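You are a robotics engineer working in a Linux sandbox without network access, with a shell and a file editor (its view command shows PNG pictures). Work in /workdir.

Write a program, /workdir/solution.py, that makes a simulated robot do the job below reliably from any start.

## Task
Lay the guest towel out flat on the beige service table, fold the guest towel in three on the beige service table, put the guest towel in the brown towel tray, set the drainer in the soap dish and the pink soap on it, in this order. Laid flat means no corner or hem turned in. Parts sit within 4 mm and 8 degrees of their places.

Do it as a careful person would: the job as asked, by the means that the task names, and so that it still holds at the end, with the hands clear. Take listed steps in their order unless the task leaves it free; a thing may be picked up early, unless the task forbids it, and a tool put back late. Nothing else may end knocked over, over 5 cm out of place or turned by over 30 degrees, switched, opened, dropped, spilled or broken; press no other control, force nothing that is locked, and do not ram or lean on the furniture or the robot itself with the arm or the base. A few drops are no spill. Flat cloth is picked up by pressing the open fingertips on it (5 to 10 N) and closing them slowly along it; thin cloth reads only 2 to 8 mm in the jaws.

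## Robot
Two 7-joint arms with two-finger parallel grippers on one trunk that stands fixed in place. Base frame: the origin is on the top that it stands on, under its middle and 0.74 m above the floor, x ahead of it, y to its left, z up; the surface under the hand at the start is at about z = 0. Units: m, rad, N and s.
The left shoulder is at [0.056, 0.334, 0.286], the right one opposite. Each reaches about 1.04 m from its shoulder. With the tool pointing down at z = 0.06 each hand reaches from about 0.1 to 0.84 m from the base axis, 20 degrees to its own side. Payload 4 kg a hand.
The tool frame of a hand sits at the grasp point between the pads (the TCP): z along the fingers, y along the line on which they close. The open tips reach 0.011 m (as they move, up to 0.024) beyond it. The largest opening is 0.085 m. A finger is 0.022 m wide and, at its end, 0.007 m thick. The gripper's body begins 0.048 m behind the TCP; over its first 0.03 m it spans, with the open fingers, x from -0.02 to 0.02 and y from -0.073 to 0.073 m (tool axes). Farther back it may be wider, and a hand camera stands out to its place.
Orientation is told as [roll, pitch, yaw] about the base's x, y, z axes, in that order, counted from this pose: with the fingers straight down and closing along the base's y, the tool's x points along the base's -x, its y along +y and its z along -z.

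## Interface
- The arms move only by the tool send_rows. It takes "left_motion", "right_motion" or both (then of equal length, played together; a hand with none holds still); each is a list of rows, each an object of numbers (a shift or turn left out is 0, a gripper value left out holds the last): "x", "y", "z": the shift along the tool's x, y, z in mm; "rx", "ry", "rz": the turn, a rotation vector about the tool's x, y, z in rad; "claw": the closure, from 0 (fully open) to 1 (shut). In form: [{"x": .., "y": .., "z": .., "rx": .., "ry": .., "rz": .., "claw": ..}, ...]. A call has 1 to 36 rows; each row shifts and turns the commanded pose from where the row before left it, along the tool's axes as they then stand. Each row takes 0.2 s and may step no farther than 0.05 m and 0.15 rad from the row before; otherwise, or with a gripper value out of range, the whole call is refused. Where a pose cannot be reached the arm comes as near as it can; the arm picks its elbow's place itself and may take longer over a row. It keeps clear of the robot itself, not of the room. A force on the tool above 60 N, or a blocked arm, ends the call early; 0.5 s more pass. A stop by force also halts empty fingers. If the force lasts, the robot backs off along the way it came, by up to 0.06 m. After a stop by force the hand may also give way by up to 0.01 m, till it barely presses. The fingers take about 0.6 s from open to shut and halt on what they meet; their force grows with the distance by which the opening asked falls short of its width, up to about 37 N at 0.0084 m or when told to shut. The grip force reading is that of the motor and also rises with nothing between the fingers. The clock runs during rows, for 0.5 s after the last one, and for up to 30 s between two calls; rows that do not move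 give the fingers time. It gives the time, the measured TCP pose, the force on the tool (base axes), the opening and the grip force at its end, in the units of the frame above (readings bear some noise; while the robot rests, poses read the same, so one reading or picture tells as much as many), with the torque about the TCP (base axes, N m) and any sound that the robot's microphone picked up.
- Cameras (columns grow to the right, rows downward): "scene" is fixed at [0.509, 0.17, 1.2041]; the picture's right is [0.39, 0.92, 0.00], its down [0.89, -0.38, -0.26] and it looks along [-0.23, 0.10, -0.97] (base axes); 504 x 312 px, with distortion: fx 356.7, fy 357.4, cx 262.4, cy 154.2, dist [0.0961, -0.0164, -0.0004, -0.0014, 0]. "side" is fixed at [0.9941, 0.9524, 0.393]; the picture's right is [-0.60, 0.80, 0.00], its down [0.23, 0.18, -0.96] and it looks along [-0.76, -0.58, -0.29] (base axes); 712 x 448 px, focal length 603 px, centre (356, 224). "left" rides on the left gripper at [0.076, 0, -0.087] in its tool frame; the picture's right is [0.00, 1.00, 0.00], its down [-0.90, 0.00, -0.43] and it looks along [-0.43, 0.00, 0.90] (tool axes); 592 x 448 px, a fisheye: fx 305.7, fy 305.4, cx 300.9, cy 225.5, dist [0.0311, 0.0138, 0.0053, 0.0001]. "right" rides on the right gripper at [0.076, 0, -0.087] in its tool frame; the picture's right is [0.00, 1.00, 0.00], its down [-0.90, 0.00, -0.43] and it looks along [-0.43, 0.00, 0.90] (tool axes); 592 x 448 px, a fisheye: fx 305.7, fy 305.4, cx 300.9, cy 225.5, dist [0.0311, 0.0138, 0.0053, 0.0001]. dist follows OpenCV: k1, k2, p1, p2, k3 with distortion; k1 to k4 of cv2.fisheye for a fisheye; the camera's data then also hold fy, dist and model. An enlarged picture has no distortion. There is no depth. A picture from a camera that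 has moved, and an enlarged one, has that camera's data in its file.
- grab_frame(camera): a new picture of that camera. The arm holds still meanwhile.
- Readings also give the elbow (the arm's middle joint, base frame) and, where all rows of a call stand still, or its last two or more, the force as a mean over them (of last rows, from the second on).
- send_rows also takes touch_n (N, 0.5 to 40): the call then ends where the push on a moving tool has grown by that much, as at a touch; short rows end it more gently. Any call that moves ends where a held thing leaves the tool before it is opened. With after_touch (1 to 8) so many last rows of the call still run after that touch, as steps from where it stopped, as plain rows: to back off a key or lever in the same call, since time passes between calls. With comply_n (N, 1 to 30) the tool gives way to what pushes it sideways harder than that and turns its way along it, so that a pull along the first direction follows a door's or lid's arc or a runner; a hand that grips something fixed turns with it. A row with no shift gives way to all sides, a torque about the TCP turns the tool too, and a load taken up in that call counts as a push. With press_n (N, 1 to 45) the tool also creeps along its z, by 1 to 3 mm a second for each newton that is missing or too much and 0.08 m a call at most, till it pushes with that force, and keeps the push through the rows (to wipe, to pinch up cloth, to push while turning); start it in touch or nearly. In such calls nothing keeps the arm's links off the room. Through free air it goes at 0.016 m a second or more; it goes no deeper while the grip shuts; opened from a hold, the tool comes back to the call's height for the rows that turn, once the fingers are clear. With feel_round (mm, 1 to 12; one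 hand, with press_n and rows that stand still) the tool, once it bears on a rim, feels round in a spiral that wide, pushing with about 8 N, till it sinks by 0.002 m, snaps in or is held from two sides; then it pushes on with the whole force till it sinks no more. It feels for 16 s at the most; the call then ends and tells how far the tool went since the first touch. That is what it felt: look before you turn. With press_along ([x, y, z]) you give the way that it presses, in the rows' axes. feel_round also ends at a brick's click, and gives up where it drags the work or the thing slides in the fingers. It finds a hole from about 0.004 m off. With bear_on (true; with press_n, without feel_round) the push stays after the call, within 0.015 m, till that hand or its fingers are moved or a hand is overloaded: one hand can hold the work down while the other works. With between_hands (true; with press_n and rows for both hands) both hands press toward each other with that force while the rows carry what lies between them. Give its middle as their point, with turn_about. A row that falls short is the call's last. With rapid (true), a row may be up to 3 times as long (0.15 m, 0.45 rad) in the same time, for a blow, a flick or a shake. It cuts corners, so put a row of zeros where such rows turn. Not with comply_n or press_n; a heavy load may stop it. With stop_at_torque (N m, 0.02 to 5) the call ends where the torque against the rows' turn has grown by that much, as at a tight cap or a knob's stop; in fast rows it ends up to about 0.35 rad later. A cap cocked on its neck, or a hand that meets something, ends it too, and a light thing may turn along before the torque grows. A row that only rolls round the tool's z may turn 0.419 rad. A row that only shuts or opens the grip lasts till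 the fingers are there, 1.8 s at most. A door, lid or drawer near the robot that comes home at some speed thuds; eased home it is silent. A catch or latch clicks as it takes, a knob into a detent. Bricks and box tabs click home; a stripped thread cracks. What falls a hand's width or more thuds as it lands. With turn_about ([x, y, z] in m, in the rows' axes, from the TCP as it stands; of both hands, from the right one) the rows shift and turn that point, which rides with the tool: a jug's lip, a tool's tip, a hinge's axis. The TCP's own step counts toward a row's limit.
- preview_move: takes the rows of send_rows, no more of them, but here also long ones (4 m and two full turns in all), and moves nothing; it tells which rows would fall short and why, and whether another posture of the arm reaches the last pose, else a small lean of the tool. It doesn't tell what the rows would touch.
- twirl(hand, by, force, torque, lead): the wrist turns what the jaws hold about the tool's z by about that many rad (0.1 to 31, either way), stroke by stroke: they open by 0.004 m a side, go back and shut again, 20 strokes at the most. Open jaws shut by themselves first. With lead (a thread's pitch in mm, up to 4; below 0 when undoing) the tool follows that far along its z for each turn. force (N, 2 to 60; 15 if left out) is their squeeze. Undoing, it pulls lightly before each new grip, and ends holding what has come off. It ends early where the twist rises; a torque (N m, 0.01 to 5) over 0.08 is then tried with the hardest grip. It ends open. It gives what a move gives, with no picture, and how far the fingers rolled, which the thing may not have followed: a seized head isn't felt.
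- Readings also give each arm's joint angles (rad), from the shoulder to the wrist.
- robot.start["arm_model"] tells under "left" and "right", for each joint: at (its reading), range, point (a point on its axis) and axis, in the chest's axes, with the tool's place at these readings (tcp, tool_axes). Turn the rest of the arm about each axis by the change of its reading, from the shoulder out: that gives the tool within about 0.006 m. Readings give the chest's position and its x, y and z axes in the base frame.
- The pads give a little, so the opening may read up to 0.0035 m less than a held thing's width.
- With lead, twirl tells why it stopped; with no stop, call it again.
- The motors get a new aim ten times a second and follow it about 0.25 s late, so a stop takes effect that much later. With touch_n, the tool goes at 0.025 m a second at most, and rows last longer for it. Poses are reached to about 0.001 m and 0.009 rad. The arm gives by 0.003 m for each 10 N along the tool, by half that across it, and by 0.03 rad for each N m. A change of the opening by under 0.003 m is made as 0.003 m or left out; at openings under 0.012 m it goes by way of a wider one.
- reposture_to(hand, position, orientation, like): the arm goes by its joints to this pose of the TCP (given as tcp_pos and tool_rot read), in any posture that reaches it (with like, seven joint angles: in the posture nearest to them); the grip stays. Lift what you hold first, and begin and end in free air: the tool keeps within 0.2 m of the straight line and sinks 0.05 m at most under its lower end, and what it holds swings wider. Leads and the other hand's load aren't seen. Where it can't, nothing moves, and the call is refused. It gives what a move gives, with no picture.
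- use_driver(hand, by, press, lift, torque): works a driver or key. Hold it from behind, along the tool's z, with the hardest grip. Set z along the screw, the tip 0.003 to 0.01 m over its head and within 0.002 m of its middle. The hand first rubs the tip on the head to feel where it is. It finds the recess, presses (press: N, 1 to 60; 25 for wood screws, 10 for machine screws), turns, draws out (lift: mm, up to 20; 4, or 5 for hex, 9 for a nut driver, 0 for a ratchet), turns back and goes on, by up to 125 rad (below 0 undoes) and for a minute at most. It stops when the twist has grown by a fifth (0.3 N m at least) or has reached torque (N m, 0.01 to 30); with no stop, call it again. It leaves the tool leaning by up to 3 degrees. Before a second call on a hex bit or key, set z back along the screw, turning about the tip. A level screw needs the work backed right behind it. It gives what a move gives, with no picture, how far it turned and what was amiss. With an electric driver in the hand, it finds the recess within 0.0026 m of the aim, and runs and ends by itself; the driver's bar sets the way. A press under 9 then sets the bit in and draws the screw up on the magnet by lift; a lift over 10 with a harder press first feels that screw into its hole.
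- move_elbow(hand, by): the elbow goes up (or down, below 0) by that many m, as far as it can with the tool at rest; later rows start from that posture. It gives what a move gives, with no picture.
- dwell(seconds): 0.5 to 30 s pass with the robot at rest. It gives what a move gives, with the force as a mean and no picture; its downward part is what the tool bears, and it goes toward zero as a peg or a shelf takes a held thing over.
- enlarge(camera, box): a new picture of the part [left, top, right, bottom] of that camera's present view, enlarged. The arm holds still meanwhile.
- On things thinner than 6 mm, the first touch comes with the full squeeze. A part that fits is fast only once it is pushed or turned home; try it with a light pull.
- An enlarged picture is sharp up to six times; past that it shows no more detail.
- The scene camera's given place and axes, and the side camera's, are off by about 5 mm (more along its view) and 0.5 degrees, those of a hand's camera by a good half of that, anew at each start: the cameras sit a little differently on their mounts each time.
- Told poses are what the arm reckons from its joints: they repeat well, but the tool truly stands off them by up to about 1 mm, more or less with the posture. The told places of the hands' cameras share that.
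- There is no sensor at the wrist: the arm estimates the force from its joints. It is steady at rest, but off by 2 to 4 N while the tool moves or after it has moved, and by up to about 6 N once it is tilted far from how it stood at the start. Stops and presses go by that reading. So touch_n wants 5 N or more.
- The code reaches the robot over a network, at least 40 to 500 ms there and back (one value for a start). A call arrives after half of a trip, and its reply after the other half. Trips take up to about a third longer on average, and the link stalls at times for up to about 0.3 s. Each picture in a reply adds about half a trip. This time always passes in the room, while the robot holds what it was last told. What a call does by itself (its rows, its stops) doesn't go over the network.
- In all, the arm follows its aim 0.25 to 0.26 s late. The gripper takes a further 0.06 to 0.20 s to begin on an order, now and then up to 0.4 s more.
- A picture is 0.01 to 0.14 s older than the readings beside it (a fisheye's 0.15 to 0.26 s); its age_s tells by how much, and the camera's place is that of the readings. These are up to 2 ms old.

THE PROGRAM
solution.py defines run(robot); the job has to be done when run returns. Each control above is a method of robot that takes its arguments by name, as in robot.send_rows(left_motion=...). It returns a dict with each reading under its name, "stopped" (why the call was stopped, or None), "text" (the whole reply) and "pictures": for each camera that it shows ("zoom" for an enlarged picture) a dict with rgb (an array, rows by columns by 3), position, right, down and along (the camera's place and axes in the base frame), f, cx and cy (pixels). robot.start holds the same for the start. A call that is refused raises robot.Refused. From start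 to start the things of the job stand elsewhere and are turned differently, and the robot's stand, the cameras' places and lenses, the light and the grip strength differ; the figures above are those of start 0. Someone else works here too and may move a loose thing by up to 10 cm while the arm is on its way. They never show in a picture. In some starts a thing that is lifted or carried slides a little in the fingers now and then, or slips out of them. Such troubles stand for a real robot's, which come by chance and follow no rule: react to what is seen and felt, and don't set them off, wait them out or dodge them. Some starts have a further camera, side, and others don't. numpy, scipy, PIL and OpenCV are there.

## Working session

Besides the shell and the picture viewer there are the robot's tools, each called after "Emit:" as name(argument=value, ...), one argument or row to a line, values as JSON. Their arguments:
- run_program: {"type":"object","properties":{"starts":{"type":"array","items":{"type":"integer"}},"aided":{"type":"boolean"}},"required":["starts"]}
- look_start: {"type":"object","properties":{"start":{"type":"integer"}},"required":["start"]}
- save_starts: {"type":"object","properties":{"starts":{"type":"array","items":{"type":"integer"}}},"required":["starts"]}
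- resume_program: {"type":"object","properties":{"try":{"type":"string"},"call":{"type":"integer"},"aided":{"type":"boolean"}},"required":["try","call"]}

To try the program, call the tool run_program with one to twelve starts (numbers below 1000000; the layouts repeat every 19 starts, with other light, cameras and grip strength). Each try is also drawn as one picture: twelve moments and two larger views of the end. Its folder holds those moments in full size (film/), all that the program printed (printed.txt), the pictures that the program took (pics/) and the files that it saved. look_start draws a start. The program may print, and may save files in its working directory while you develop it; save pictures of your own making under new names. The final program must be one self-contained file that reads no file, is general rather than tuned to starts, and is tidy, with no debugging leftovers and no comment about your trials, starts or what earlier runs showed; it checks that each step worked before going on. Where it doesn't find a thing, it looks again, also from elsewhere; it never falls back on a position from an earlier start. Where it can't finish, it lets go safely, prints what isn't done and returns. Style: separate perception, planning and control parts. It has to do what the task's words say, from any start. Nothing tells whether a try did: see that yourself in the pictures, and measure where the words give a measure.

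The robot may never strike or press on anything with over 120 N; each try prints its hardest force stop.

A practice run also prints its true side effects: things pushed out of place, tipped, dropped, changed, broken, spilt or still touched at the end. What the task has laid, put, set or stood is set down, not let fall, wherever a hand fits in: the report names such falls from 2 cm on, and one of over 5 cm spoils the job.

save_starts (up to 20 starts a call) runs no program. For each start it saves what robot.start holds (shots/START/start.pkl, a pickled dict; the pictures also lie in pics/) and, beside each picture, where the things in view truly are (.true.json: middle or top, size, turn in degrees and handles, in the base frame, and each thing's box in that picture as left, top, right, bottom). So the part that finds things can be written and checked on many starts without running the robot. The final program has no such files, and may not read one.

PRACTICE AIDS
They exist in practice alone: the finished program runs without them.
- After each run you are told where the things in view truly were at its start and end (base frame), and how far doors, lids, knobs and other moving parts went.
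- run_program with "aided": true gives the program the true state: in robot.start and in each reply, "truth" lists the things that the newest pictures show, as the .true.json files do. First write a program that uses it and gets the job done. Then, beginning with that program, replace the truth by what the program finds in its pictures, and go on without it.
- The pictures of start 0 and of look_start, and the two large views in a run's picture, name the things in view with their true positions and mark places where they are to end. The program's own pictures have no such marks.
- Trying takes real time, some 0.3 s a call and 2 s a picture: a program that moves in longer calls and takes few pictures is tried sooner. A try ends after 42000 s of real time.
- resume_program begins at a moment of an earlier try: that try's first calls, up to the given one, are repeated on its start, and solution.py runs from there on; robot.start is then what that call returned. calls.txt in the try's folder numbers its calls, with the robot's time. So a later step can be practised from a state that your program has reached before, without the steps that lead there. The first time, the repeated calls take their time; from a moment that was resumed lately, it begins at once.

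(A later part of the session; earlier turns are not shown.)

```bash
cd /workdir && cat src/00_head.py src/10_camera.py src/12_towel.py
```

```text
"""Lay out, fold and stow the guest towel, then stack the drainer and the soap in the dish.

Parts: geometry, perception (pictures to places), planning (places to hand paths),
control (hand paths to robot calls) and the job, which runs and checks the steps.
Units are m, rad and N, in the base frame.
"""
import contextlib
import itertools
import math
from dataclasses import dataclass, replace

import cv2
import numpy as np
from scipy import ndimage, optimize
from scipy.spatial import ConvexHull, cKDTree
from scipy.spatial.transform import Rotation

HANDS = ("left", "right")
BASES = {"left": np.array([0.06, 0.33]), "right": np.array([0.06, -0.33])}
OPEN = 0.085

# Length, width and height of the things.
TOWEL_LENGTH, TOWEL_WIDTH = 0.45, 0.27
SIZES = {
    "tub": (0.26, 0.135, 0.065),
    "towel tray": (0.35, 0.23, 0.022),
    "soap tray": (0.26, 0.14, 0.012),
    "dish": (0.11, 0.07, 0.016),
    "drainer": (0.097, 0.057, 0.02),
    "soap": (0.066, 0.042, 0.022),
}
TRAY_FLOOR = 0.004


class Setback(Exception):
    """A step did not go as planned; the job looks again and tries anew."""


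# ======================================================================================
# Geometry
# ======================================================================================

# A hand's pose is a vector: the place of its shut fingertips, yaw, lean and the gap between the
# pads. The lean is the level direction in which the fingers point, scaled by their tilt.
XY, Z, YAW, LEAN, GAP = slice(0, 2), 2, 3, slice(4, 6), 6
FINGERS_DOWN = np.diag([-1.0, 1.0, -1.0])
TCP_TO_TIP = 0.0245


def heading(angle):
    return np.stack([np.cos(angle), np.sin(angle)], -1)


def bearing(vector):
    return np.arctan2(vector[..., 1], vector[..., 0])


def norm(vector):
    return np.linalg.norm(vector, axis=-1)


def unit(vector):
    return vector / np.maximum(norm(vector), 1e-9)[..., None]


def normal(vector):
    return np.stack([-vector[..., 1], vector[..., 0]], -1)


def turned(vector, angle):
    angle = np.asarray(angle)[..., None]
    return np.cos(angle) * vector + np.sin(angle) * normal(vector)


def cross(a, b):
    return a[..., 0] * b[..., 1] - a[..., 1] * b[..., 0]


def nearest_turn(angle, reference, period=math.pi):
    """The angle, shifted by whole periods to lie nearest to the reference."""
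    return angle + period * np.round((reference - angle) / period)


def at_height(xy, z):
    xy = np.asarray(xy, float)
    return np.stack(np.broadcast_arrays(xy[..., 0], xy[..., 1], z), -1)


def turn_matrices(rotation_vectors):
    flat = Rotation.from_rotvec(np.reshape(rotation_vectors, (-1, 3))).as_matrix()
    return flat.reshape(np.shape(rotation_vectors)[:-1] + (3, 3))


def pose(xy, z, yaw, gap, lean=(0.0, 0.0)):
    xy, lean = np.asarray(xy, float), np.asarray(lean, float)
    parts = xy[..., 0], xy[..., 1], z, yaw, lean[..., 0], lean[..., 1], gap
    return np.stack(np.broadcast_arrays(*parts), -1).astype(float)


def altered(poses, shift=(0.0, 0.0), rise=0.0, turn=0.0, z=None, gap=None):
    """A copy of the poses, shifted and turned, or with another height or gap."""
    return pose(poses[..., XY] + shift, poses[..., Z] + rise if z is None else z,
                poses[..., YAW] + turn, poses[..., GAP] if gap is None else gap, poses[..., LEAN])


def tool_axes(poses):
    """The tool's x, y and z axes, as columns."""
    lean = turn_matrices(at_height(-normal(poses[..., LEAN]), 0.0))
    return lean @ turn_matrices(poses[..., YAW, None] * [0, 0, 1]) @ FINGERS_DOWN


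def tip_rise(gap):
    """How far the fingertips draw back as they swing open on their links."""
    return 0.0569 - np.sqrt(0.05715 ** 2 - (gap / 2 - 0.0053) ** 2)


@dataclass(frozen=True)
class Box:
    """An upright box; its length lies along the angle."""
    centre: np.ndarray
    angle: float
    length: float
    width: float
    top: float = 0.0

    def world(self, local):
        along = heading(self.angle)
        return self.centre + np.asarray(local) @ np.array([along, normal(along)])

    def local(self, xy):
        along = heading(self.angle)
        return (np.asarray(xy)[..., :2] - self.centre) @ np.array([along, normal(along)]).T

    def corners(self, margin=0.0):
        half = np.array([self.length, self.width]) / 2 + margin
        return self.world(half * [(1, 1), (-1, 1), (-1, -1), (1, -1)])

    def distance(self, xy):
        """Level distance from the outline, below zero inside."""
        out = np.abs(self.local(xy)) - (self.length / 2, self.width / 2)
        return norm(np.maximum(out, 0)) + np.minimum(out.max(-1), 0)


def rim_walls(box, thickness=0.004):
    """The four walls of an open box."""
    corners = box.corners(-thickness / 2)
    return [Box((a + b) / 2, bearing(b - a), norm(b - a), thickness, box.top)
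            for a, b in zip(corners, np.roll(corners, -1, 0))]


def ring(corners, step=0.02):
    """Points all along the sides of a polygon."""
    corners = np.asarray(corners, float)
    sides = zip(corners, np.roll(corners, -1, 0))
    return np.vstack([np.linspace(a, b, max(1, math.ceil(norm(b - a) / step)), endpoint=False)
                      for a, b in sides])


# ======================================================================================
# Perception: cameras
# ======================================================================================

def clear_of_fingers(x, y):
    """Whether a hand camera's picture point, in focal lengths, is clear of the open fingers."""
    finger = (np.abs(x) > 0.30) & (y > 0.10 + 0.7 * np.maximum(np.abs(x) - 0.47, 0))
    return ~finger & (y < 0.5)


class View:
    """A picture with the geometry of its camera."""

    def __init__(self, picture):
        self.rgb = np.asarray(picture["rgb"])[..., :3].astype(np.float32)
        self.place = np.array(picture["position"], float)
        left, _, right = np.linalg.svd(np.array([picture[k] for k in ("right", "down", "along")], float))
        self.axes = left @ right
        self.focal = np.array([picture["f"], picture.get("fy") or picture["f"]], float)
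        self.centre = np.array([picture["cx"], picture["cy"]], float)
        self.size = np.array(self.rgb.shape[1::-1])
        self.fisheye = picture.get("model") == "fisheye"
        self.bend = np.zeros(5) if picture.get("dist") is None else np.array(picture["dist"], float)

    def _distort(self, flat):
        square = np.minimum((flat ** 2).sum(-1, keepdims=True), 3.0)
        if self.fisheye:
            return flat * np.polyval([*self.bend[3::-1], 1], square)
        k1, k2, p1, p2, k3 = self.bend
        skew = np.array([p2, p1])
        return flat * (np.polyval([k3, k2, k1, 1], square) + 2 * (flat @ skew)[..., None]) + square * skew

    def project(self, points):
        local = (np.asarray(points) - self.place) @ self.axes.T
        if self.fisheye:
            flat = unit(local[..., :2]) * np.arctan2(norm(local[..., :2]), local[..., 2])[..., None]
        else:
            flat = local[..., :2] / np.maximum(local[..., 2:], 1e-6)
        return self._distort(flat) * self.focal + self.centre

    def on_plane(self, pixels, z):
        """Where the pixels' rays meet the level plane at that height."""
        flat = seen = (np.asarray(pixels, float) - self.centre) / self.focal
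        for _ in range(12):
            flat = flat + 0.8 * (seen - self._distort(flat))
        if self.fisheye:
            flat = unit(flat) * np.tan(np.minimum(norm(flat), 1.5))[..., None]
        rays = at_height(flat, 1.0) @ self.axes
        return self.place[XY] + rays[..., XY] * ((z - self.place[Z]) / np.minimum(rays[..., Z], -0.05))[..., None]

    def usable(self, pixels, border=3):
        inside = ((pixels >= border) & (pixels <= self.size - 1 - border)).all(-1)
        flat = (pixels - self.centre) / self.focal
        return inside & clear_of_fingers(flat[..., 0], flat[..., 1]) if self.fisheye else inside

    def shows(self, points):
        return self.usable(self.project(points))

    def sample(self, image, points):
        """The image's values at the points of a grid in the room."""
        pixels = self.project(points).astype(np.float32)
        return cv2.remap(image, pixels[..., 0], pixels[..., 1], cv2.INTER_LINEAR, borderMode=cv2.BORDER_REPLICATE)


# ======================================================================================
# Perception: the towel
# ======================================================================================

CLOTH_THICKNESS = 0.005


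def square(size):
    return np.ones((size, size), np.uint8)


def cloth_mask(rgb, zoom):
    """The teal pixels, whatever their brightness, out to where the colour has half faded."""
    red, green, blue = cv2.split(cv2.resize(cv2.GaussianBlur(rgb, (0, 0), 0.7), None, fx=zoom, fy=zoom))
    tint = green - red
    teal = ((blue - green < 0.5 * tint) & (tint > 0.11 * (green + red + 12))).astype(np.uint8)
    teal = cv2.morphologyEx(teal, cv2.MORPH_OPEN, square(5))
    strong = 2 * tint > cv2.dilate(tint, square(13)) + cv2.erode(tint, square(13))
    return cv2.erode(teal, square(5)) | (cv2.dilate(teal, square(7)) & strong)


@dataclass(frozen=True)
class Tip:
    """A pointed place of an outline, with the directions of the two edges that leave it."""
    index: int
    place: np.ndarray
    ahead: np.ndarray
    behind: np.ndarray
    bluntness: float
    waviness: float

    @property
    def angle(self):
        return math.acos(np.clip(self.ahead @ self.behind, -1, 1))

    @property
    def inward(self):
        return unit(self.ahead + self.behind)

    @property
    def crispness(self):
        """From 0 to 1: how much it looks like a corner that lies flat and alone."""
        flaws = [(self.angle - math.pi / 2) / 0.22, max(self.bluntness - 0.004, 0) / 0.002,
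                 max(self.waviness - 0.0008, 0) / 0.0006]
        return math.exp(-np.square(flaws).sum() / 2)


class Outline:
    """The towel's silhouette on the table: a point every millimetre, anticlockwise."""

    def __init__(self, points, seen):
        self.points, self.seen = points, seen
        self.whole = seen.all()
        self.polygon = points.astype(np.float32)
        self.area = cv2.contourArea(self.polygon)
        self.centre = points.mean(0)
        centre, sides, degrees = cv2.minAreaRect(self.polygon)
        self.box = Box(np.array(centre), math.radians(degrees + 90 * (sides[1] > sides[0])), max(sides), min(sides))

    @classmethod
    def find(cls, view, z=CLOTH_THICKNESS):
        """The outline of the largest patch of cloth in a view, or None."""
        zoom = 2
        patches = cv2.findContours(cloth_mask(view.rgb, zoom), cv2.RETR_EXTERNAL, cv2.CHAIN_APPROX_NONE)[0]
        patch = max(patches, key=cv2.contourArea, default=None)
        if patch is None or cv2.contourArea(patch) < 1000:
            return None
        pixels = ndimage.gaussian_filter1d((patch[:, 0] + 0.5) / zoom - 0.5, 2.5, axis=0, mode="wrap")
        points = view.on_plane(pixels, z)
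        if cross(points, np.roll(points, -1, 0)).sum() < 0:
            points = points[::-1]
        points = np.vstack([points, points[:1]])
        run = np.r_[0, np.cumsum(norm(np.diff(points, axis=0)))]
        points = np.stack([np.interp(np.arange(0, run[-1], 0.001), run, axis) for axis in points.T], -1)
        return cls(points, view.shows(at_height(points, z))) if len(points) > 200 else None

    def depth(self, xy):
        """How far a point lies inside the outline."""
        return cv2.pointPolygonTest(self.polygon, (float(xy[0]), float(xy[1])), True)

    def stretch(self, first, last):
        """The points from one index on to another."""
        return self.points[(first + np.arange((last - first) % len(self.points) + 1)) % len(self.points)]

    def tips(self):
        back, on = self.points - np.roll(self.points, 22, 0), np.roll(self.points, -22, 0) - self.points
        turn = np.arctan2(cross(back, on), (back * on).sum(-1))
        tips = []
        for i in np.flatnonzero((turn > 0.6) & (turn == ndimage.maximum_filter1d(turn, 41, mode="wrap"))):
            edges = self.stretch(i + 8, i + 42), self.stretch(i - 42, i - 8)[::-1]
            (a, ahead), (b, behind) = lines = [fit_line(edge) for edge in edges]
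            place = meeting(a, ahead, b, behind)
            bluntness = norm(self.points - place).min()
            waviness = max(np.abs(cross(way, edge - point)).max() for edge, (point, way) in zip(edges, lines))
            tips.append(Tip(i, place if bluntness < 0.006 else self.points[i], ahead, behind, bluntness, waviness))
        return tips

    def shift_to(self, later, near, reach=0.07):
        """The shift that lays the part near a place on a later outline, or None if none does."""
        part = self.points[::4][norm(self.points[::4] - near) < reach]
        if len(part) < 5 or later is None or not later.seen.any():
            return None
        shifts = (np.indices((31, 31)).reshape(2, -1).T - 15) * 0.0015
        gaps = cKDTree(later.points[later.seen]).query(part + shifts[:, None], distance_upper_bound=0.02)[0]
        costs = np.minimum(gaps, 0.008).mean(1) + 0.03 * norm(shifts)
        return shifts[costs.argmin()] if costs.min() < 0.005 else None


def fit_line(points):
    """A point on the best straight line, and its direction from the first point to the last."""
    middle = points.mean(0)
    direction = np.linalg.svd(points - middle, full_matrices=False)[2][0]
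    return middle, direction * math.copysign(1, direction @ (points[-1] - points[0]))


def meeting(a, a_direction, b, b_direction):
    return a + a_direction * cross(b - a, b_direction) / (cross(a_direction, b_direction) or 1e-9)
```

```bash
cd /workdir && cat src/20_kinematics.py src/22_table.py
```

```text
# ======================================================================================
# Planning: the robot's body
# ======================================================================================

SHOULDER_HEIGHT, UPPER_ARM, FOREARM, WRIST_TO_TIP = 0.286, 0.421, 0.314, 0.335
CAMERA_PLACE = np.array([0.076, 0.0, -0.087 - TCP_TO_TIP])
CAMERA_AXES = np.array([[0.0, 1.0, 0.0], [-0.903, 0.0, -0.43], [-0.43, 0.0, 0.903]])

# Balls that cover a hand (from the TCP): x, y, share of the gap added to y, z and radius.
FINGER_BALLS = [(0, 0.004, 0.5, 0.010, 0.012), (0, 0.008, 0.5, -0.012, 0.015),
                (0, 0.030, 0.25, -0.040, 0.022), (0, 0.048, 0, -0.068, 0.025),
                (0.055, 0.025, 0, -0.170, 0.030)]
HAND_BALLS = np.array(
    [(x, side * y, side * share, z, r) for x, y, share, z, r in FINGER_BALLS for side in (1, -1)]
    + [(0.076, 0, 0, -0.100, 0.026), (-0.045, 0, 0, -0.100, 0.028), (0, 0, 0, -0.085, 0.040),
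       (0, 0, 0, -0.130, 0.045), (0, 0, 0, -0.180, 0.048), (0, 0, 0, -0.240, 0.055),
       (0, 0, 0, -0.310, 0.060)])
FINGER_COUNT, HAND_COUNT = 4, len(HAND_BALLS)
FOREARM_SHARES, UPPER_ARM_SHARES = np.array([0.25, 0.5, 0.75]), np.linspace(0, 0.8, 5)
BALL_RADII = np.r_[HAND_BALLS[:, 4], [0.055] * 3, [0.067] * 5]

# Balls that cover the arms' columns and the leaning pole between them: x, y, z and radius.
FIXED_BALLS = np.array(
    [(*base, z, r) for base in BASES.values()
     for z, r in ((0.03, 0.052), (0.09, 0.052), (0.15, 0.052), (0.22, 0.06), (0.286, 0.067))]
    + [(0, 0, 0.03, 0.05), (0.025, 0, 0.09, 0.04), (-0.05, 0, 0.1, 0.045)]
    + [(-0.27 * rise, 0, 0.1 + rise, 0.03) for rise in np.arange(0.04, 0.9, 0.05)])


def other(hand):
    return HANDS[1 - HANDS.index(hand)]


def easy_yaw(hand, xy):
    """The yaw that centres the wrist in its range: the camera faces away from the shoulder."""
    return bearing(np.asarray(xy) - BASES[hand]) + math.pi


def least_lean(hand, xy, z, towards=None, tilt=np.zeros(2)):
    """The lean nearest to a tilt that lets the arm reach a place with its joints off their ends.

    The fingers lean along the line `towards`, or else along the line from the shoulder.
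    """
    offset = np.asarray(xy, float) - BASES[hand]
    towards = unit(offset) if towards is None else towards + 0 * offset
    steps = np.arange(1, 24) // 2 * 0.1 * (-1.0) ** np.arange(23)
    leans = tilt[..., None, :] + steps[:, None] * towards[..., None, :]
    level, down = np.sin(norm(leans))[..., None] * unit(leans), np.cos(norm(leans))
    wrist = offset[..., None, :] - WRIST_TO_TIP * level
    out, up = norm(wrist), np.asarray(z)[..., None] + WRIST_TO_TIP * down - SHOULDER_HEIGHT
    span = np.hypot(out, up)
    bend = (span ** 2 - UPPER_ARM ** 2 + FOREARM ** 2) / (2 * span * FOREARM)
    forearm = np.arctan2(up, out) - np.arccos(np.clip(bend, -1, 1))
    straightness = np.cos(forearm) * (unit(wrist) * level).sum(-1) - np.sin(forearm) * down
    fine = (span > 0.275) & (span < 0.70) & (out > 0.13) & (straightness > math.cos(1.8))
    return tilt + steps[fine.argmax(-1)][..., None] * towards


def air_pose(hand, xy, z, yaw, gap):
    return pose(xy, z, yaw, gap, least_lean(hand, xy, z))


def ball_gaps(centres, radii, other_centres, other_radii):
    """Surface distances between two sets of balls, for a batch of placements."""
    squares = ((centres ** 2).sum(-1)[..., None] + (other_centres ** 2).sum(-1)[..., None, :]
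               - 2 * centres @ np.swapaxes(other_centres, -1, -2))
    return np.sqrt(np.maximum(squares, 0)) - radii[:, None] - other_radii


class Arm:
    """One arm's kinematics, for a batch of postures at a time."""

    def __init__(self, start, hand):
        model, chest = start["arm_model"][hand], np.array(start["chest position"])
        self.zero, self.limits = np.array(model["at"]), np.array(model["range"])
        self.points, self.axes = np.array(model["point"]) + chest, unit(np.array(model["axis"]))
        self.tool = np.array(model["tool_axes"]).T
        self.tip = np.array(model["tcp"]) + chest + TCP_TO_TIP * self.tool[:, 2]
        self.spins = np.cross(self.axes[:, None], -np.eye(3))

    def forward(self, joints):
        """The fingertips' place, the tool's axes, and a point on and the axis of each joint."""
        angles = (joints - self.zero)[..., None, None]
        turns = np.eye(3) + np.sin(angles) * self.spins + (1 - np.cos(angles)) * (self.spins @ self.spins)
        frame, point = turns[:, 0], np.broadcast_to(self.points[0], (len(joints), 3))
        points, axes = [point], [frame @ self.axes[0]]
        for i in range(1, 7):
            point = point + frame @ (self.points[i] - self.points[i - 1])
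            frame = frame @ turns[:, i]
            points.append(point)
            axes.append(frame @ self.axes[i])
        tip = point + frame @ (self.tip - self.points[6])
        return tip, frame @ self.tool, np.stack(points, 1), np.stack(axes, 1)

    def follow(self, joints, poses, rounds=2):
        """Step to the poses by the least joint motion, as the robot does; also the miss."""
        goal = tool_axes(poses)
        for _ in range(rounds):
            tip, frame, points, axes = self.forward(joints)
            twist = np.cross(frame, goal, axis=1).sum(-1) / 2
            error = np.hstack([poses[:, :3] - tip, 0.3 * twist])
            columns = np.concatenate([np.cross(axes, tip[:, None] - points), 0.3 * axes], -1)
            gram = np.swapaxes(columns, 1, 2) @ columns + 2e-5 * np.eye(6)
            joints = joints + np.clip((columns @ np.linalg.solve(gram, error[..., None]))[..., 0], -0.7, 0.7)
        return joints, norm(error)

    def balls(self, joints, gaps):
        tip, frame, points, _ = self.forward(joints)
        local = np.tile(HAND_BALLS[:, [0, 1, 3]] - (0, 0, TCP_TO_TIP), (len(joints), 1, 1))
        local[..., 1] += HAND_BALLS[:, 2] * np.reshape(gaps, (-1, 1))
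        shoulder, elbow, wrist = points[:, 1:2], points[:, 3:4], points[:, 5:6]
        return np.hstack([tip[:, None] + local @ np.swapaxes(frame, 1, 2),
                          wrist + FOREARM_SHARES[:, None] * (elbow - wrist),
                          elbow + UPPER_ARM_SHARES[:, None] * (shoulder - elbow)])


def stage(**paths):
    """Waypoints for one or both hands, as arrays of candidates by waypoints by pose."""
    return {hand: np.stack(np.broadcast_arrays(*[np.atleast_2d(p) for p in path]), 1)
            for hand, path in paths.items()}


def rows_between(start, end, step=0.045, turn=0.14):
    change = end - start
    return np.maximum(norm(change[..., :3]) / step, 1.05 * norm(change[..., 3:6]) / turn)


class Rehearsal:
    """Plays candidate paths on the arm models and rates them for reach, room and time."""

    def __init__(self, arms, joints, poses, solids, count):
        self.arms, self.solids = arms, solids
        self.joints = {h: np.tile(joints[h], (count, 1)) for h in HANDS}
        self.poses = {h: np.tile(poses[h], (count, 1)) for h in HANDS}
        self.balls = {h: arms[h].balls(self.joints[h], self.poses[h][:, GAP]) for h in HANDS}
        self.alive = np.arange(count)
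        self.strain, self.rows = np.zeros(count), np.zeros(count)
        self.least_room = np.minimum(self._room(HANDS).min(1) - 0.003, 0)

    def _room(self, hands):
        """The least room to the things on the table, and to the table and the robot."""
        things = [np.full(len(self.alive), 1.0)]
        robot = [ball_gaps(self.balls["left"], BALL_RADII, self.balls["right"], BALL_RADII).min((1, 2))]
        for hand in hands:
            balls, radii = self.balls[hand][:, :HAND_COUNT + 3], BALL_RADII[:HAND_COUNT + 3]
            robot.append(ball_gaps(balls, radii, FIXED_BALLS[:, :3], FIXED_BALLS[:, 3]).min((1, 2)))
            robot.append((balls[..., 2] - radii)[:, FINGER_COUNT:].min(1) + 0.01)
            if (balls[..., 2] - radii).min() < 0.1:
                for box in self.solids:
                    away = np.hypot(np.maximum(box.distance(balls), 0), np.maximum(balls[..., 2] - box.top, 0))
                    things.append((away - radii).min(1))
        return np.array([np.min(things, 0), np.min(robot, 0)])

    def _step(self, poses):
        fine, strain = np.ones(len(self.alive), bool), np.zeros(len(self.alive))
        for hand, target in poses.items():
            arm = self.arms[hand]
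            joints, miss = arm.follow(self.joints[hand], target)
            slack = np.minimum(joints - arm.limits[:, 0], arm.limits[:, 1] - joints).min(1)
            slack = np.minimum(slack, joints[:, 3] - 0.25)
            fine &= (miss < 0.025) & (slack > 0.03)
            strain += np.maximum(1 - slack / 0.2, 0) ** 2 + 0.15 * joints[:, 2] ** 2
            self.joints[hand], self.poses[hand] = joints, target
            self.balls[hand] = arm.balls(joints, target[:, GAP])
        things, robot = self._room(poses)
        strain += np.maximum(1 - things / 0.015, 0) ** 2 + 2 * np.maximum(1 - robot / 0.04, 0) ** 2
        self.strain = np.maximum(self.strain, strain)
        return fine & (things > self.least_room[0]) & (robot > self.least_room[1])

    def play(self, paths):
        """Play one stage; the candidates that fail in it drop out."""
        for k in range(max(path.shape[1] for path in paths.values())):
            if not len(self.alive):
                return
            starts = dict(self.poses)
            ends = {h: path[self.alive % len(path), min(k, path.shape[1] - 1)] for h, path in paths.items()}
            rows = np.max([rows_between(starts[h], ends[h]) for h in ends], 0)
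            steps, fine = max(1, math.ceil(rows.max() / 1.3)), np.ones(len(self.alive), bool)
            for i in range(1, steps + 1):
                fine &= self._step({h: starts[h] + (ends[h] - starts[h]) * i / steps for h in ends})
            self.rows += rows
            for name in ("alive", "strain", "rows"):
                setattr(self, name, getattr(self, name)[fine])
            for state in (self.joints, self.poses, self.balls):
                state.update({h: state[h][fine] for h in HANDS})

    def costs(self):
        return self.strain + 0.01 * self.rows


# ======================================================================================
# Planning: where the towel can lie, and where to take hold of it
# ======================================================================================

class Table:
    """The free part of the table top, between the robot and the things that stand on it."""
    CELL = 0.005

    def __init__(self, boxes):
        posts = [*BASES.values(), np.zeros(2)]
        corners = np.vstack([box.corners() for box in boxes] + posts)
        self.origin = corners.min(0) - 0.08
        counts = ((corners.max(0) + 0.08 - self.origin) / self.CELL).astype(int)
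        self.cells = self.origin + self.CELL * np.moveaxis(np.indices(counts), 0, -1)
        hull = ConvexHull(corners).equations
        self.rooms = np.min([0.025 - (self.cells @ hull[:, :2].T + hull[:, 2]).max(-1)]
                            + [box.distance(self.cells) for box in boxes]
                            + [norm(self.cells - post) - 0.05 for post in posts], 0)

    def room(self, xy):
        """The distance to the nearest thing or to the end of the known top."""
        index = np.rint((xy - self.origin) / self.CELL).astype(int)
        return self.rooms[np.clip(index[..., 0], 0, self.rooms.shape[0] - 1),
                          np.clip(index[..., 1], 0, self.rooms.shape[1] - 1)]

    def least_room(self, shape, origins, angles):
        """The room round and inside a shape, for each origin and angle."""
        middle = np.mean(shape, 0)
        points = np.vstack([ring(middle + scale * (shape - middle), step) for scale, step in ((1, 0.04), (0.7, 0.06), (0.3, 0.08))])
        return self.room(origins[:, None] + turned(points, np.reshape(angles, (-1, 1)))).min(1)

    def places(self, shape, angles, each, count, wanted):
        """A spread of the roomiest origins and angles for a shape."""
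        origins, found = self.cells[::2, ::2][self.rooms[::2, ::2] > 0], []
        for angle in angles:
            rooms = self.least_room(shape, origins, angle)
            for rank in range(each):
                best = rooms.argmax()
                found.append((*origins[best], angle, crowding(rooms[best], wanted) + 0.03 * rank))
                rooms[norm(origins - origins[best]) < 0.035] = -1.0
        found = np.array(sorted(found, key=lambda place: place[3])[:count])
        return found[:, :2], found[:, 2]


def crowding(room, wanted):
    return np.maximum(1 - room / wanted, 0) ** 2 + np.maximum(-room / 0.02, 0) ** 2


DRAG = 0.04
CORNER_GAP, CORNER_DEPTH, CORNER_INSET = 0.05, 0.02, 0.02
GATHERED = CORNER_DEPTH + CORNER_GAP / 2
DIAGONAL = math.hypot(TOWEL_LENGTH, TOWEL_WIDTH)
SPANS = np.array([TOWEL_WIDTH, TOWEL_LENGTH, DIAGONAL]) - 2 * CORNER_INSET


@dataclass(frozen=True)
class Grip:
    """A pinch on the cloth. The fingers close across the direction `along`.

    The cloth lies to the left of that direction (side 1), to its right (-1) or on both sides (0).
    """
    spot: np.ndarray
    along: float
    side: int = 0
    gap: float = CORNER_GAP


@dataclass(frozen=True)
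class Hold:
    """A way to hold the towel up: the grips, how far apart they end and how far the cloth hangs."""
    grips: tuple
    span: float
    hang: float
    neat: bool = False
    pile: float = 0.025
    drag: float = DRAG
    drop: float = 0.012

    @property
    def slack(self):
        return self.span > 0 and not self.neat

    @property
    def footprint(self):
        """The ground that the cloth sweeps, from the middle of the grips, dragged along x."""
        half = max(self.span / 2 + CORNER_INSET, 0.07)
        back = half if self.span < SPANS[1] + 0.03 else 0.14
        reach = -self.hang - self.drag
        return np.array([(GATHERED, half), (reach, back), (reach, -back), (GATHERED, -half)])


ONE_HANDED = Hold((), 0.0, DIAGONAL - 0.05, drop=0.02)


def hang_for(span):
    """How far the towel hangs from two corners that are taut at this distance."""
    return np.interp(span, SPANS + (0.03, -0.02, 0), (TOWEL_LENGTH, TOWEL_WIDTH, TOWEL_WIDTH)) - GATHERED


def corner_grip(corner, along, side):
    return Grip(corner + CORNER_INSET * along + side * CORNER_DEPTH * normal(along), bearing(along), side)


def edge_grips(first, second):
    """Grips near two corners that follow each other anticlockwise, closing across their edge."""
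    along = unit(second - first)
    return corner_grip(first, along, 1), corner_grip(second, -along, -1)


def tip_grip(tip, towards):
    """A grip on a tip, across the edge that leads towards a place; a narrow tip is taken whole."""
    if tip.angle < math.radians(68):
        return Grip(tip.place + 0.025 * tip.inward, bearing(tip.inward))
    along, side = max((tip.ahead, 1), (tip.behind, -1), key=lambda edge: edge[0] @ (towards - tip.place))
    spot = tip.place + CORNER_DEPTH / math.sin(min(tip.angle, 2.0) / 2) * tip.inward
    return Grip(spot, bearing(along), side)


def hem_likeness(outline, first, second):
    """From 0 to 1: how much the outline between two tips looks like one whole hem."""
    line = second.place - first.place
    bow = cross(unit(line), outline.stretch(first.index, second.index) - first.place)
    short = min((side - norm(line) for side in (TOWEL_WIDTH, TOWEL_LENGTH)), key=abs)
    flaws = [short / (0.025 if short > 0 else 0.015), bow.min() / 0.02, bow.max() / 0.025]
    return math.exp(-np.square(flaws).sum() / 2)


def corner_chance(tip, last_held):
    """The chance that a tip is a corner of the towel. What hung lowest ends up far from the hands."""
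    chance = np.interp(math.degrees(tip.angle), (70, 100, 125), (0.45, 0.3, 0.05))
    if len(last_held):
        chance *= np.interp(norm(last_held - tip.place).min(), (0.12, 0.25), (1.0, 1.5))
    return chance + (0.95 - chance) * tip.crispness


def pair_holds(outline, last_held):
    """Holds by two tips, the most promising first."""
    rated = []
    for first, second in itertools.permutations(outline.tips(), 2):
        hem = hem_likeness(outline, first, second)
        if hem < 0.1 and (first.index > second.index or hem_likeness(outline, second, first) >= 0.1):
            continue
        if hem > 0.4 and min(first.angle, second.angle) > math.radians(68):
            grips = edge_grips(first.place, second.place)
        else:
            grips = tip_grip(first, second.place), tip_grip(second, first.place)
        apart = norm(grips[0].spot - grips[1].spot)
        if apart < 0.15:
            continue
        promise = corner_chance(first, last_held) * corner_chance(second, last_held) * (1 + 3 * hem)
        if len(last_held) == 2 and all(norm(last_held - grip.spot).min() < 0.05 for grip in grips):
            promise *= 0.1
        if apart > SPANS[1] + 0.02:
            promise *= 0.7 if outline.area < 0.6 * TOWEL_LENGTH * TOWEL_WIDTH else 0.02
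        span = max(apart, SPANS[min(np.searchsorted(SPANS, apart - 0.015), 2)])
        if hem > 0.7 and min(first.crispness, second.crispness) > 0.4:
            rated.append((promise, Hold(grips, apart, hang_for(apart), neat=True)))
        else:
            rated.append((promise, Hold(grips, span, hang_for(span))))
        for turns in ((1, 0), (0, 1), (1, 1)):
            crosswise = tuple(replace(grip, along=grip.along + turn * (grip.side or 1) * math.pi / 2, side=0)
                              for grip, turn in zip(grips, turns))
            rated.append((0.6 * promise, Hold(crosswise, span, hang_for(span))))
    return [hold for _, hold in sorted(rated, key=lambda pair: -pair[0])]


def tip_holds(outline, last_held):
    """Holds by one tip, the likeliest corner first."""
    tips = sorted(outline.tips(), key=lambda tip: -corner_chance(tip, last_held))
    return [replace(ONE_HANDED, grips=(tip_grip(tip, outline.centre),)) for tip in tips]


def bunch_holds(outline, middle, angle):
    """Holds by a wide pinch into the heap, along a line and nearer to its ends if that can be."""
    spots = [middle + offset * heading(angle) for offset in (0.05, -0.05, 0.025, -0.025, 0.0)]
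    return [Hold((Grip(spot, angle + math.pi / 2, gap=0.07),), 0.0, 0.38, pile=0.05, drop=0.035)
            for spot in spots if outline.depth(spot) > 0.015]
```

```bash
cd /workdir && cat src/24_planner.py src/30_control.py
```

```text
# ======================================================================================
# Planning: hand paths
# ======================================================================================

HOVER = 0.10
LAYING_ARC = (0.0, 1.0), (0.25, 0.88), (0.5, 0.68), (0.8, 0.36)
STANDING = ("tub", "towel tray", "soap tray")
FOLD_ARCH, FOLD_HEIGHT, FOLD_TILT, FOLD_GAP, FOLD_SWEEP, FOLD_PINCH = 0.06, 0.018, 0.0, 0.05, 0.0, 0.05


def rest_pose(hand):
    out = heading(0.3 if hand == "left" else -0.3)
    return pose(BASES[hand] + 0.37 * out, 0.30, bearing(out) + math.pi, OPEN, 0.3 * out)


def variants(*counts):
    return np.indices(counts).reshape(len(counts), -1)


def low_pose(hand, xy, z, yaw, gap, tilt=np.zeros(2)):
    """A pose near the table; to reach it the hand leans only so that both tips stay level."""
    return pose(xy, z, yaw, gap, least_lean(hand, xy, z, heading(yaw), tilt))


def grip_pose(hand, spot, along, gap, flipped):
    """The pose for a grip, with the hand turned one way round or the other."""
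    yaw = nearest_turn(along, easy_yaw(hand, spot) - math.pi / 2) + math.pi * flipped
    return low_pose(hand, spot, 0.005, yaw, gap)


def turn_across(drags, line, other_way):
    """The turn that sets a line across the drag, the short way round or the other."""
    turn = nearest_turn(drags + math.pi / 2 - line, 0.0)
    return turn - other_way * math.pi * np.where(turn < 0, -1, 1)


def release_stage(carries, gap=CORNER_GAP, sweep=0.0):
    ends = {hand: altered(path[-1], gap=gap) for hand, path in carries.items()}
    return stage(**{hand: [end, altered(end, sweep), altered(end, sweep, z=HOVER)] for hand, end in ends.items()})


def laying_stages(held, twists, hold, ends, drags, turn, floor):
    """From the held poses: hang the towel up, turn it, pull it taut and drag it out to the ends."""
    way, middle = heading(drags), np.mean([poses[..., XY] for poses in held.values()], 0)
    top = min(max(hold.hang, 0.4 * hold.slack) + hold.pile + 0.03, 0.53)
    starts, hoists, pulls, carries = ends - (hold.hang + hold.drag) * way, {}, {}, {}
    for (hand, now), twist in zip(held.items(), twists):
        arm, yaw = now[..., XY] - middle, now[..., YAW] + turn + twist
        hoists[hand] = [air_pose(hand, middle + share * (starts - middle) + turned(arm, share * turn), top,
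                                 now[..., YAW] + share * turn + twist, 0.0) for share in np.linspace(0, 1, 5)]
        out = unit(turned(arm, turn))
        pulls[hand] = [air_pose(hand, starts + out * (SPANS[2] / 2 + 0.005), top, yaw, 0.0)]
        end = ends + out * hold.span / 2
        carries[hand] = [air_pose(hand, end - ((1 - along) * hold.hang + hold.drag) * way,
                                  floor + up * hold.hang + 0.025, yaw, 0.0) for along, up in LAYING_ARC]
        carries[hand] += [low_pose(hand, end - hold.drag * way, floor + hold.drop + 0.03, yaw, 0.0),
                          low_pose(hand, end, floor + hold.drop, yaw, 0.0)]
    stages = {"hoist": stage(**hoists)}
    if hold.slack:
        stages["pull"] = stage(**pulls)
    return {**stages, "carry": stage(**carries), "release": release_stage(carries)}


def shifted_plan(plan, shifts):
    """The plan with each hand's pinch shifted."""
    return {name: {hand: altered(poses, shifts[hand]) for hand, poses in paths.items()}
            if name in ("descend", "touch", "lift") else paths for name, paths in plan.items()}


class Planner:
    """Makes candidate paths and picks the best. A plan maps its stages to each hand's waypoints."""

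    def __init__(self, hands, things):
        self.hands, self.things = hands, things
        self._layout = self._flat = None
        self.arms = {hand: Arm(hands.robot.start, hand) for hand in HANDS}
        self.rest_joints = {hand: self.arms[hand].follow(np.array([[-0.3, -0.08, 0, 1.9, 0, 1.0, 0]]),
                                                         rest_pose(hand)[None], 12)[0][0] for hand in HANDS}

    def table(self):
        return Table([self.things[name] for name in STANDING])

    def _solids(self):
        boxes = [wall for name in ("tub", "towel tray") if name in self.things for wall in rim_walls(self.things[name])]
        if "soap tray" in self.things:
            boxes.append(replace(self.things["soap tray"], top=TRAY_FLOOR + SIZES["soap"][2]))
        return boxes

    def _rate(self, stages, count, from_rest=False, solids=None):
        """Each candidate's cost; infinite where it can't be played."""
        joints = self.rest_joints if from_rest else {hand: self.hands.joints(hand) for hand in HANDS}
        poses = {hand: rest_pose(hand) for hand in HANDS} if from_rest else self.hands.aim
        rehearsal = Rehearsal(self.arms, joints, poses, self._solids() if solids is None else solids, count)
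        for paths in stages.values():
            rehearsal.play(paths)
        costs = np.full(count, np.inf)
        costs[rehearsal.alive] = rehearsal.costs()
        return costs

    def _choose(self, options, solids=None):
        """The cheapest plan among batches of candidates with their extra costs, or None."""
        best, least = None, np.inf
        for stages, extra in options:
            costs = self._rate(stages, len(extra), solids=solids) + extra
            i = costs.argmin()
            if costs[i] < least:
                least = costs[i]
                best = {name: {hand: path[i % len(path)] for hand, path in paths.items()}
                        for name, paths in stages.items()}
        return best

    def _approach(self, targets):
        """Rise, then go to the targets; a hand without one goes to rest."""
        return stage(**{hand: [altered(now, z=max(now[Z], HOVER)), targets.get(hand, rest_pose(hand))]
                        for hand, now in self.hands.aim.items()})

    def look(self, points, hands=HANDS):
        """A pose from which one hand's camera sees as many of the points as it can."""
        middle = (points.min(0) + points.max(0)) / 2
        turn, tilt, height = variants(11, 4, 6)
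        options = []
        for hand in hands:
            yaw = easy_yaw(hand, middle) + 0.35 * (turn - 5)
            axes = tool_axes(pose(middle, 0.0, yaw, OPEN, 0.2 * tilt[:, None] * unit(middle - BASES[hand])))
            sight = axes @ (CAMERA_AXES.T @ [0.0, -0.27, 1.0])
            camera = at_height(middle, 0.0) + sight * ((0.30 + 0.07 * height) / sight[:, Z])[:, None]
            tip = camera - axes @ CAMERA_PLACE
            local = (at_height(points, 0.0) - camera[:, None]) @ axes @ CAMERA_AXES.T
            flat = unit(local[..., :2]) * np.arctan2(norm(local[..., :2]), local[..., 2])[..., None]
            seen = clear_of_fingers(flat[..., 0], flat[..., 1] + 0.02) & (flat[..., 1] > -0.68) & (norm(flat) < 0.88)
            extra = 15 * (1 - seen.mean(1)) + 0.08 * height + 2 * norm(unit(sight)[:, XY]) ** 2
            poses = pose(tip[:, XY], tip[:, Z], yaw, OPEN, 0.2 * tilt[:, None] * unit(middle - BASES[hand]))
            keep = np.argsort(extra)[:120]
            options.append(({"approach": self._approach({hand: poses[keep]}), "camera": stage(**{hand: [poses[keep]]})},
                            extra[keep]))
        return self._choose(options)

    def _pinching(self, pinches, pile=0.025):
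        """The stages that bring the hands down on the cloth and lift it a little."""
        return {
            "approach": self._approach({h: altered(p, z=HOVER + pile - 0.025, gap=OPEN) for h, p in pinches.items()}),
            "descend": stage(**{h: [altered(p, z=pile + 0.04), altered(p, z=pile)] for h, p in pinches.items()}),
            "touch": stage(**{h: [p] for h, p in pinches.items()}),
            "lift": stage(**{h: [altered(p, z=pile + 0.02, gap=0.0)] for h, p in pinches.items()}),
        }

    def flat_places(self):
        """Middles and angles at which the towel can lie flat and be folded, with a cost."""
        layout = np.vstack([self.things[name].corners() for name in STANDING])
        if self._layout is None or norm(layout - self._layout).max() > 0.02:
            shape = Box(np.zeros(2), 0.0, TOWEL_LENGTH, TOWEL_WIDTH).corners()
            centres, angles = self.table().places(shape, np.arange(24) * math.pi / 24, 10, 120, 0.03)
            self._layout, self._flat = layout, (centres, angles, np.minimum(self._folding_costs(centres, angles), 6.0))
        return self._flat

    def places_for(self, hold):
        """Where to drag the towel out: the hands' last place, their direction and a cost."""
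        table, side, wanted = self.table(), np.abs(SPANS - hold.span).argmin(), 0.03
        if side < 2 and abs(SPANS[side] - hold.span) < 0.04:
            centres, angles, costs = (np.concatenate([part, part]) for part in self.flat_places())
            angles += side * math.pi / 2 + np.repeat((0, math.pi), len(angles) // 2)
            ends = centres + (hold.hang - GATHERED) / 2 * heading(angles)
        else:
            wanted, costs = 0.08, 0.0
            ends, angles = table.places(hold.footprint, np.arange(24) * math.pi / 12, 4, 64, wanted)
        costs = 0.5 * costs + wanted / 0.03 * crowding(table.least_room(hold.footprint, ends, angles), wanted)
        keep = np.argsort(costs)[:40]
        return ends[keep], angles[keep], costs[keep]

    def lay(self, hold, places, floor=0.0):
        """Pinch the towel, lift it till it hangs free, and drag it out at one of the places."""
        grips = hold.grips
        place, other_way, *flips = variants(len(places[0]), 2, *[2] * len(grips))
        ends, drags, costs = (part[place] for part in places)
        lines = [bearing(b.spot - a.spot) for a, b in zip(grips, grips[::-1])] if hold.span else [grips[0].along]
        twists = [nearest_turn(line - grip.along, 0.0, 2 * math.pi) for line, grip in zip(lines, grips)]
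        turn = turn_across(drags, lines[0], other_way)
        overturned = sum(grip.side * np.sin(drags - line - turn) > 0 for line, grip in zip(lines, grips))
        costs = costs + overturned * (10.0 if hold.neat else 0.15 * hold.slack)
        options = []
        for hands in itertools.permutations(HANDS, len(grips)):
            pinches = {hand: grip_pose(hand, grip.spot, grip.along, grip.gap, flipped)
                       for hand, grip, flipped in zip(hands, grips, flips)}
            stages = {**self._pinching(pinches, hold.pile), **laying_stages(pinches, twists, hold, ends, drags, turn, floor)}
            options.append((stages, np.where(costs < 10, costs, np.inf)))
        return self._choose(options)

    def lay_held(self, holders, hold, places):
        """Drag out the towel that these hands already hold up."""
        aim = self.hands.aim
        place, other_way = variants(len(places[0]), 2)
        ends, drags, costs = (part[place] for part in places)
        line = bearing(aim["left"][XY] - aim["right"][XY]) if hold.span else aim[holders[0]][YAW]
        turn = turn_across(drags, line, other_way)
        stages = laying_stages({hand: aim[hand] for hand in holders}, (0.0, 0.0), hold, ends, drags, turn, 0.0)
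        stages = {"approach": self._approach({hand: aim[hand] for hand in holders}), **stages}
        return self._choose([(stages, costs + 0.2 * np.abs(turn))])

    def _folds(self, spots, inward, travel):
        """For a batch of edges, the ways to carry the gripped spots over; the variants of an edge lie together."""
        edge, *flips = variants(len(inward), *[2] * len(spots))
        way = heading(inward[edge])
        for hands in itertools.permutations(HANDS, len(spots)):
            pinches, carries = {}, {}
            for hand, spot, flipped in zip(hands, spots, flips):
                pinch = pinches[hand] = grip_pose(hand, spot[edge], inward[edge] + math.pi / 2, FOLD_PINCH, flipped)
                carries[hand] = [low_pose(hand, spot[edge] + way * travel * (1 - math.cos(math.pi * share)) / 2,
                                          FOLD_HEIGHT * share + FOLD_ARCH * math.sin(math.pi * share), pinch[:, YAW],
                                          0.0, -FOLD_TILT * share * way) for share in (0.15, 0.3, 0.5, 0.7, 0.85, 1.0)]
            stages = self._pinching(pinches)
            stages["lift"] = stage(**{hand: path[:1] for hand, path in carries.items()})
            yield {**stages, "carry": stage(**carries), "release": release_stage(carries, FOLD_GAP, FOLD_SWEEP * way)}, np.zeros(len(edge))

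    def fold(self, grips, travel):
        inward = grips[0].along + grips[0].side * math.pi / 2
        return self._choose(self._folds([grip.spot[None] for grip in grips], np.array([inward]), travel))

    def _folding_costs(self, centres, angles):
        """How awkward it is to fold both ends of a towel that lies flat at these places."""
        centres, inward = np.vstack([centres, centres]), np.r_[angles, angles + math.pi]
        spots = [centres + turned(np.array([CORNER_DEPTH - TOWEL_LENGTH / 2, side * SPANS[0] / 2]), inward)
                 for side in (1, -1)]
        costs = []
        for stages, extra in self._folds(spots, inward, 2 * (TOWEL_LENGTH / 3 - GATHERED)):
            stages["approach"] = {hand: path[:, 1:] for hand, path in stages["approach"].items()}
            costs.append(self._rate(stages, len(extra), from_rest=True))
        return np.min(costs, 0).reshape(2, -1, 4).min(-1).mean(0)


# ======================================================================================
# Control
# ======================================================================================

class Slip(Setback):
    """What a hand held has left it."""


class Hands:
    """Drives the hands through poses and checks that they arrive."""

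    def __init__(self, robot):
        self.robot, self.reading = robot, robot.start
        self.aim = {}
        for hand in HANDS:
            wrist = self.joints(hand)[6] * (1 if hand == "right" else -1)
            self.aim[hand] = self._measured(hand, easy_yaw(hand, self.place(hand)[XY]) + wrist,
                                            min(self.opening(hand), OPEN))

    def _turn(self, hand):
        return Rotation.from_euler("xyz", self.reading[hand + "_tool_rot"]).as_matrix()

    def place(self, hand):
        return np.array(self.reading[hand + "_tcp_pos"]) - TCP_TO_TIP * self._turn(hand)[:, 2]

    def joints(self, hand):
        return np.array(self.reading[hand + "_joint angles"])

    def opening(self, hand):
        return self.reading[hand + "_opening"]

    def holds(self, hand):
        return self.aim[hand][GAP] < self.opening(hand) - 0.001

    def _measured(self, hand, near_yaw, gap):
        turn = self._turn(hand)
        lean = unit(-turn[:2, 2]) * math.acos(min(1.0, turn[2, 2]))
        upright = turn_matrices(at_height(normal(lean), 0.0)) @ turn
        yaw = nearest_turn(bearing(upright[:2, 0]), near_yaw, 2 * math.pi)
        return pose(self.place(hand)[XY], self.place(hand)[Z], yaw, gap, lean)

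    def _aim_at_measured(self, hands):
        for hand in hands:
            self.aim[hand] = self._measured(hand, self.aim[hand][YAW], self.aim[hand][GAP])

    def _call(self, name, **arguments):
        try:
            reply = getattr(self.robot, name)(**arguments)
        except self.robot.Refused as refusal:
            raise Setback(f"{name} was refused: {refusal}") from None
        if "left_tcp_pos" in reply:
            self.reading = reply
        return reply

    @staticmethod
    def _row(start, end):
        axes, end_axes = tool_axes(start), tool_axes(end)
        shift = 1000 * axes.T @ ((end - start)[:3] - TCP_TO_TIP * (end_axes - axes)[:, 2])
        turn = Rotation.from_matrix(axes.T @ end_axes).as_rotvec()
        row = dict(zip(("x", "y", "z", "rx", "ry", "rz"), map(float, np.r_[shift, turn])))
        if abs(end[GAP] - start[GAP]) > 1e-6:
            row["claw"] = float(np.clip(1 - end[GAP] / OPEN, 0, 1))
        return row

    def _send(self, rows, **options):
        """Rows are steps, so each call counts them from where the hands are measured to be."""
        motions = {hand + "_motion": list(map(self._row, [self.aim[hand], *poses], poses))
                   for hand, poses in rows.items()}
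        reply = self._call("send_rows", **motions, **options)
        for hand, poses in rows.items():
            last = poses[-1] if not reply["stopped"] else poses[norm(poses[:, :3] - self.place(hand)).argmin()]
            self.aim[hand] = self._measured(hand, last[YAW], last[GAP])
        return reply

    def _rows(self, paths, step):
        paths = {hand: np.atleast_2d(path) for hand, path in paths.items()}
        rows, starts = {hand: [] for hand in paths}, self.aim
        for k in range(max(map(len, paths.values()))):
            ends = {hand: path[min(k, len(path) - 1)] for hand, path in paths.items()}
            count = max(1, math.ceil(max(rows_between(starts[h], ends[h], step) for h in ends) - 0.03))
            for hand in ends:
                rows[hand] += list(np.linspace(starts[hand], ends[hand], count + 1)[1:])
            starts = ends
        return {hand: np.array(poses) for hand, poses in rows.items()}

    def move(self, paths, step=0.044):
        """Pass through the waypoints, both hands in step; go on while one still holds on."""
        rows = self._rows(paths, step)
        while True:
            part = {hand: poses[:36] for hand, poses in rows.items()}
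            reply = self._send(part)
            misses = np.max([norm(part[h][:, :3] - self.place(h)) for h in part], 0)
            done = len(misses)
            if "left the tool" in (reply["stopped"] or ""):
                if not any(map(self.holds, part)):
                    raise Slip("the load slipped out of the fingers")
                done = misses.argmin() + 1
            elif reply["stopped"] or misses[-1] > 0.025:
                raise Setback(reply["stopped"] or "a hand fell short")
            if done >= max(map(len, rows.values())):
                return
            rows = self._rows({hand: poses[done:] for hand, poses in rows.items()}, 1.1 * step)

    def feel(self, ends, force=6.0):
        """Go slowly towards the poses; tell whether a force ended it."""
        rows = {hand: poses[:36] for hand, poses in self._rows(ends, 0.005).items()}
        return bool(self._send(rows, touch_n=force)["stopped"])

    def pinch(self, hands, force=6.0, stages=2):
        """Shut the fingers while their tips keep pressing down."""
        shares = np.linspace(1, 0, stages + 1)[1:]
        rows = {hand: altered(self.aim[hand], gap=self.aim[hand][GAP] * shares) for hand in hands}
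        reply = self._send(rows, press_n=force, press_along=[0, 0, 1])
        if reply["stopped"]:
            raise Setback(reply["stopped"])

    def tighten(self, hands):
        """Tell the fingers to shut once more where they have halted with a weak grip."""
        weak = {hand + "_motion": [{"claw": 1.0}] for hand in hands if self.reading[hand + "_grasp_force"] < 13}
        if weak:
            self._call("send_rows", **weak)

    def set_gap(self, hands, gap):
        self.move({hand: altered(self.aim[hand], gap=gap) for hand in hands})

    def reposture(self, hand, target, joints):
        axes = tool_axes(target)
        reply = self._call("reposture_to", hand=hand, like=list(map(float, joints)),
                           position=(target[:3] - TCP_TO_TIP * axes[:, 2]).tolist(),
                           orientation=Rotation.from_matrix(axes @ FINGERS_DOWN).as_euler("xyz").tolist())
        self.aim[hand] = altered(target, gap=self.aim[hand][GAP])
        if reply["stopped"] or norm(target[:3] - self.place(hand)) > 0.015:
            self._aim_at_measured([hand])
            raise Setback(reply["stopped"] or "the arm did not reach its posture")

    def picture(self, camera):
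        return self._call("grab_frame", camera=camera)["pictures"][camera]

    def enlargement(self, camera, box):
        return self._call("enlarge", camera=camera, box=[int(v) for v in box])["pictures"]["zoom"]
```

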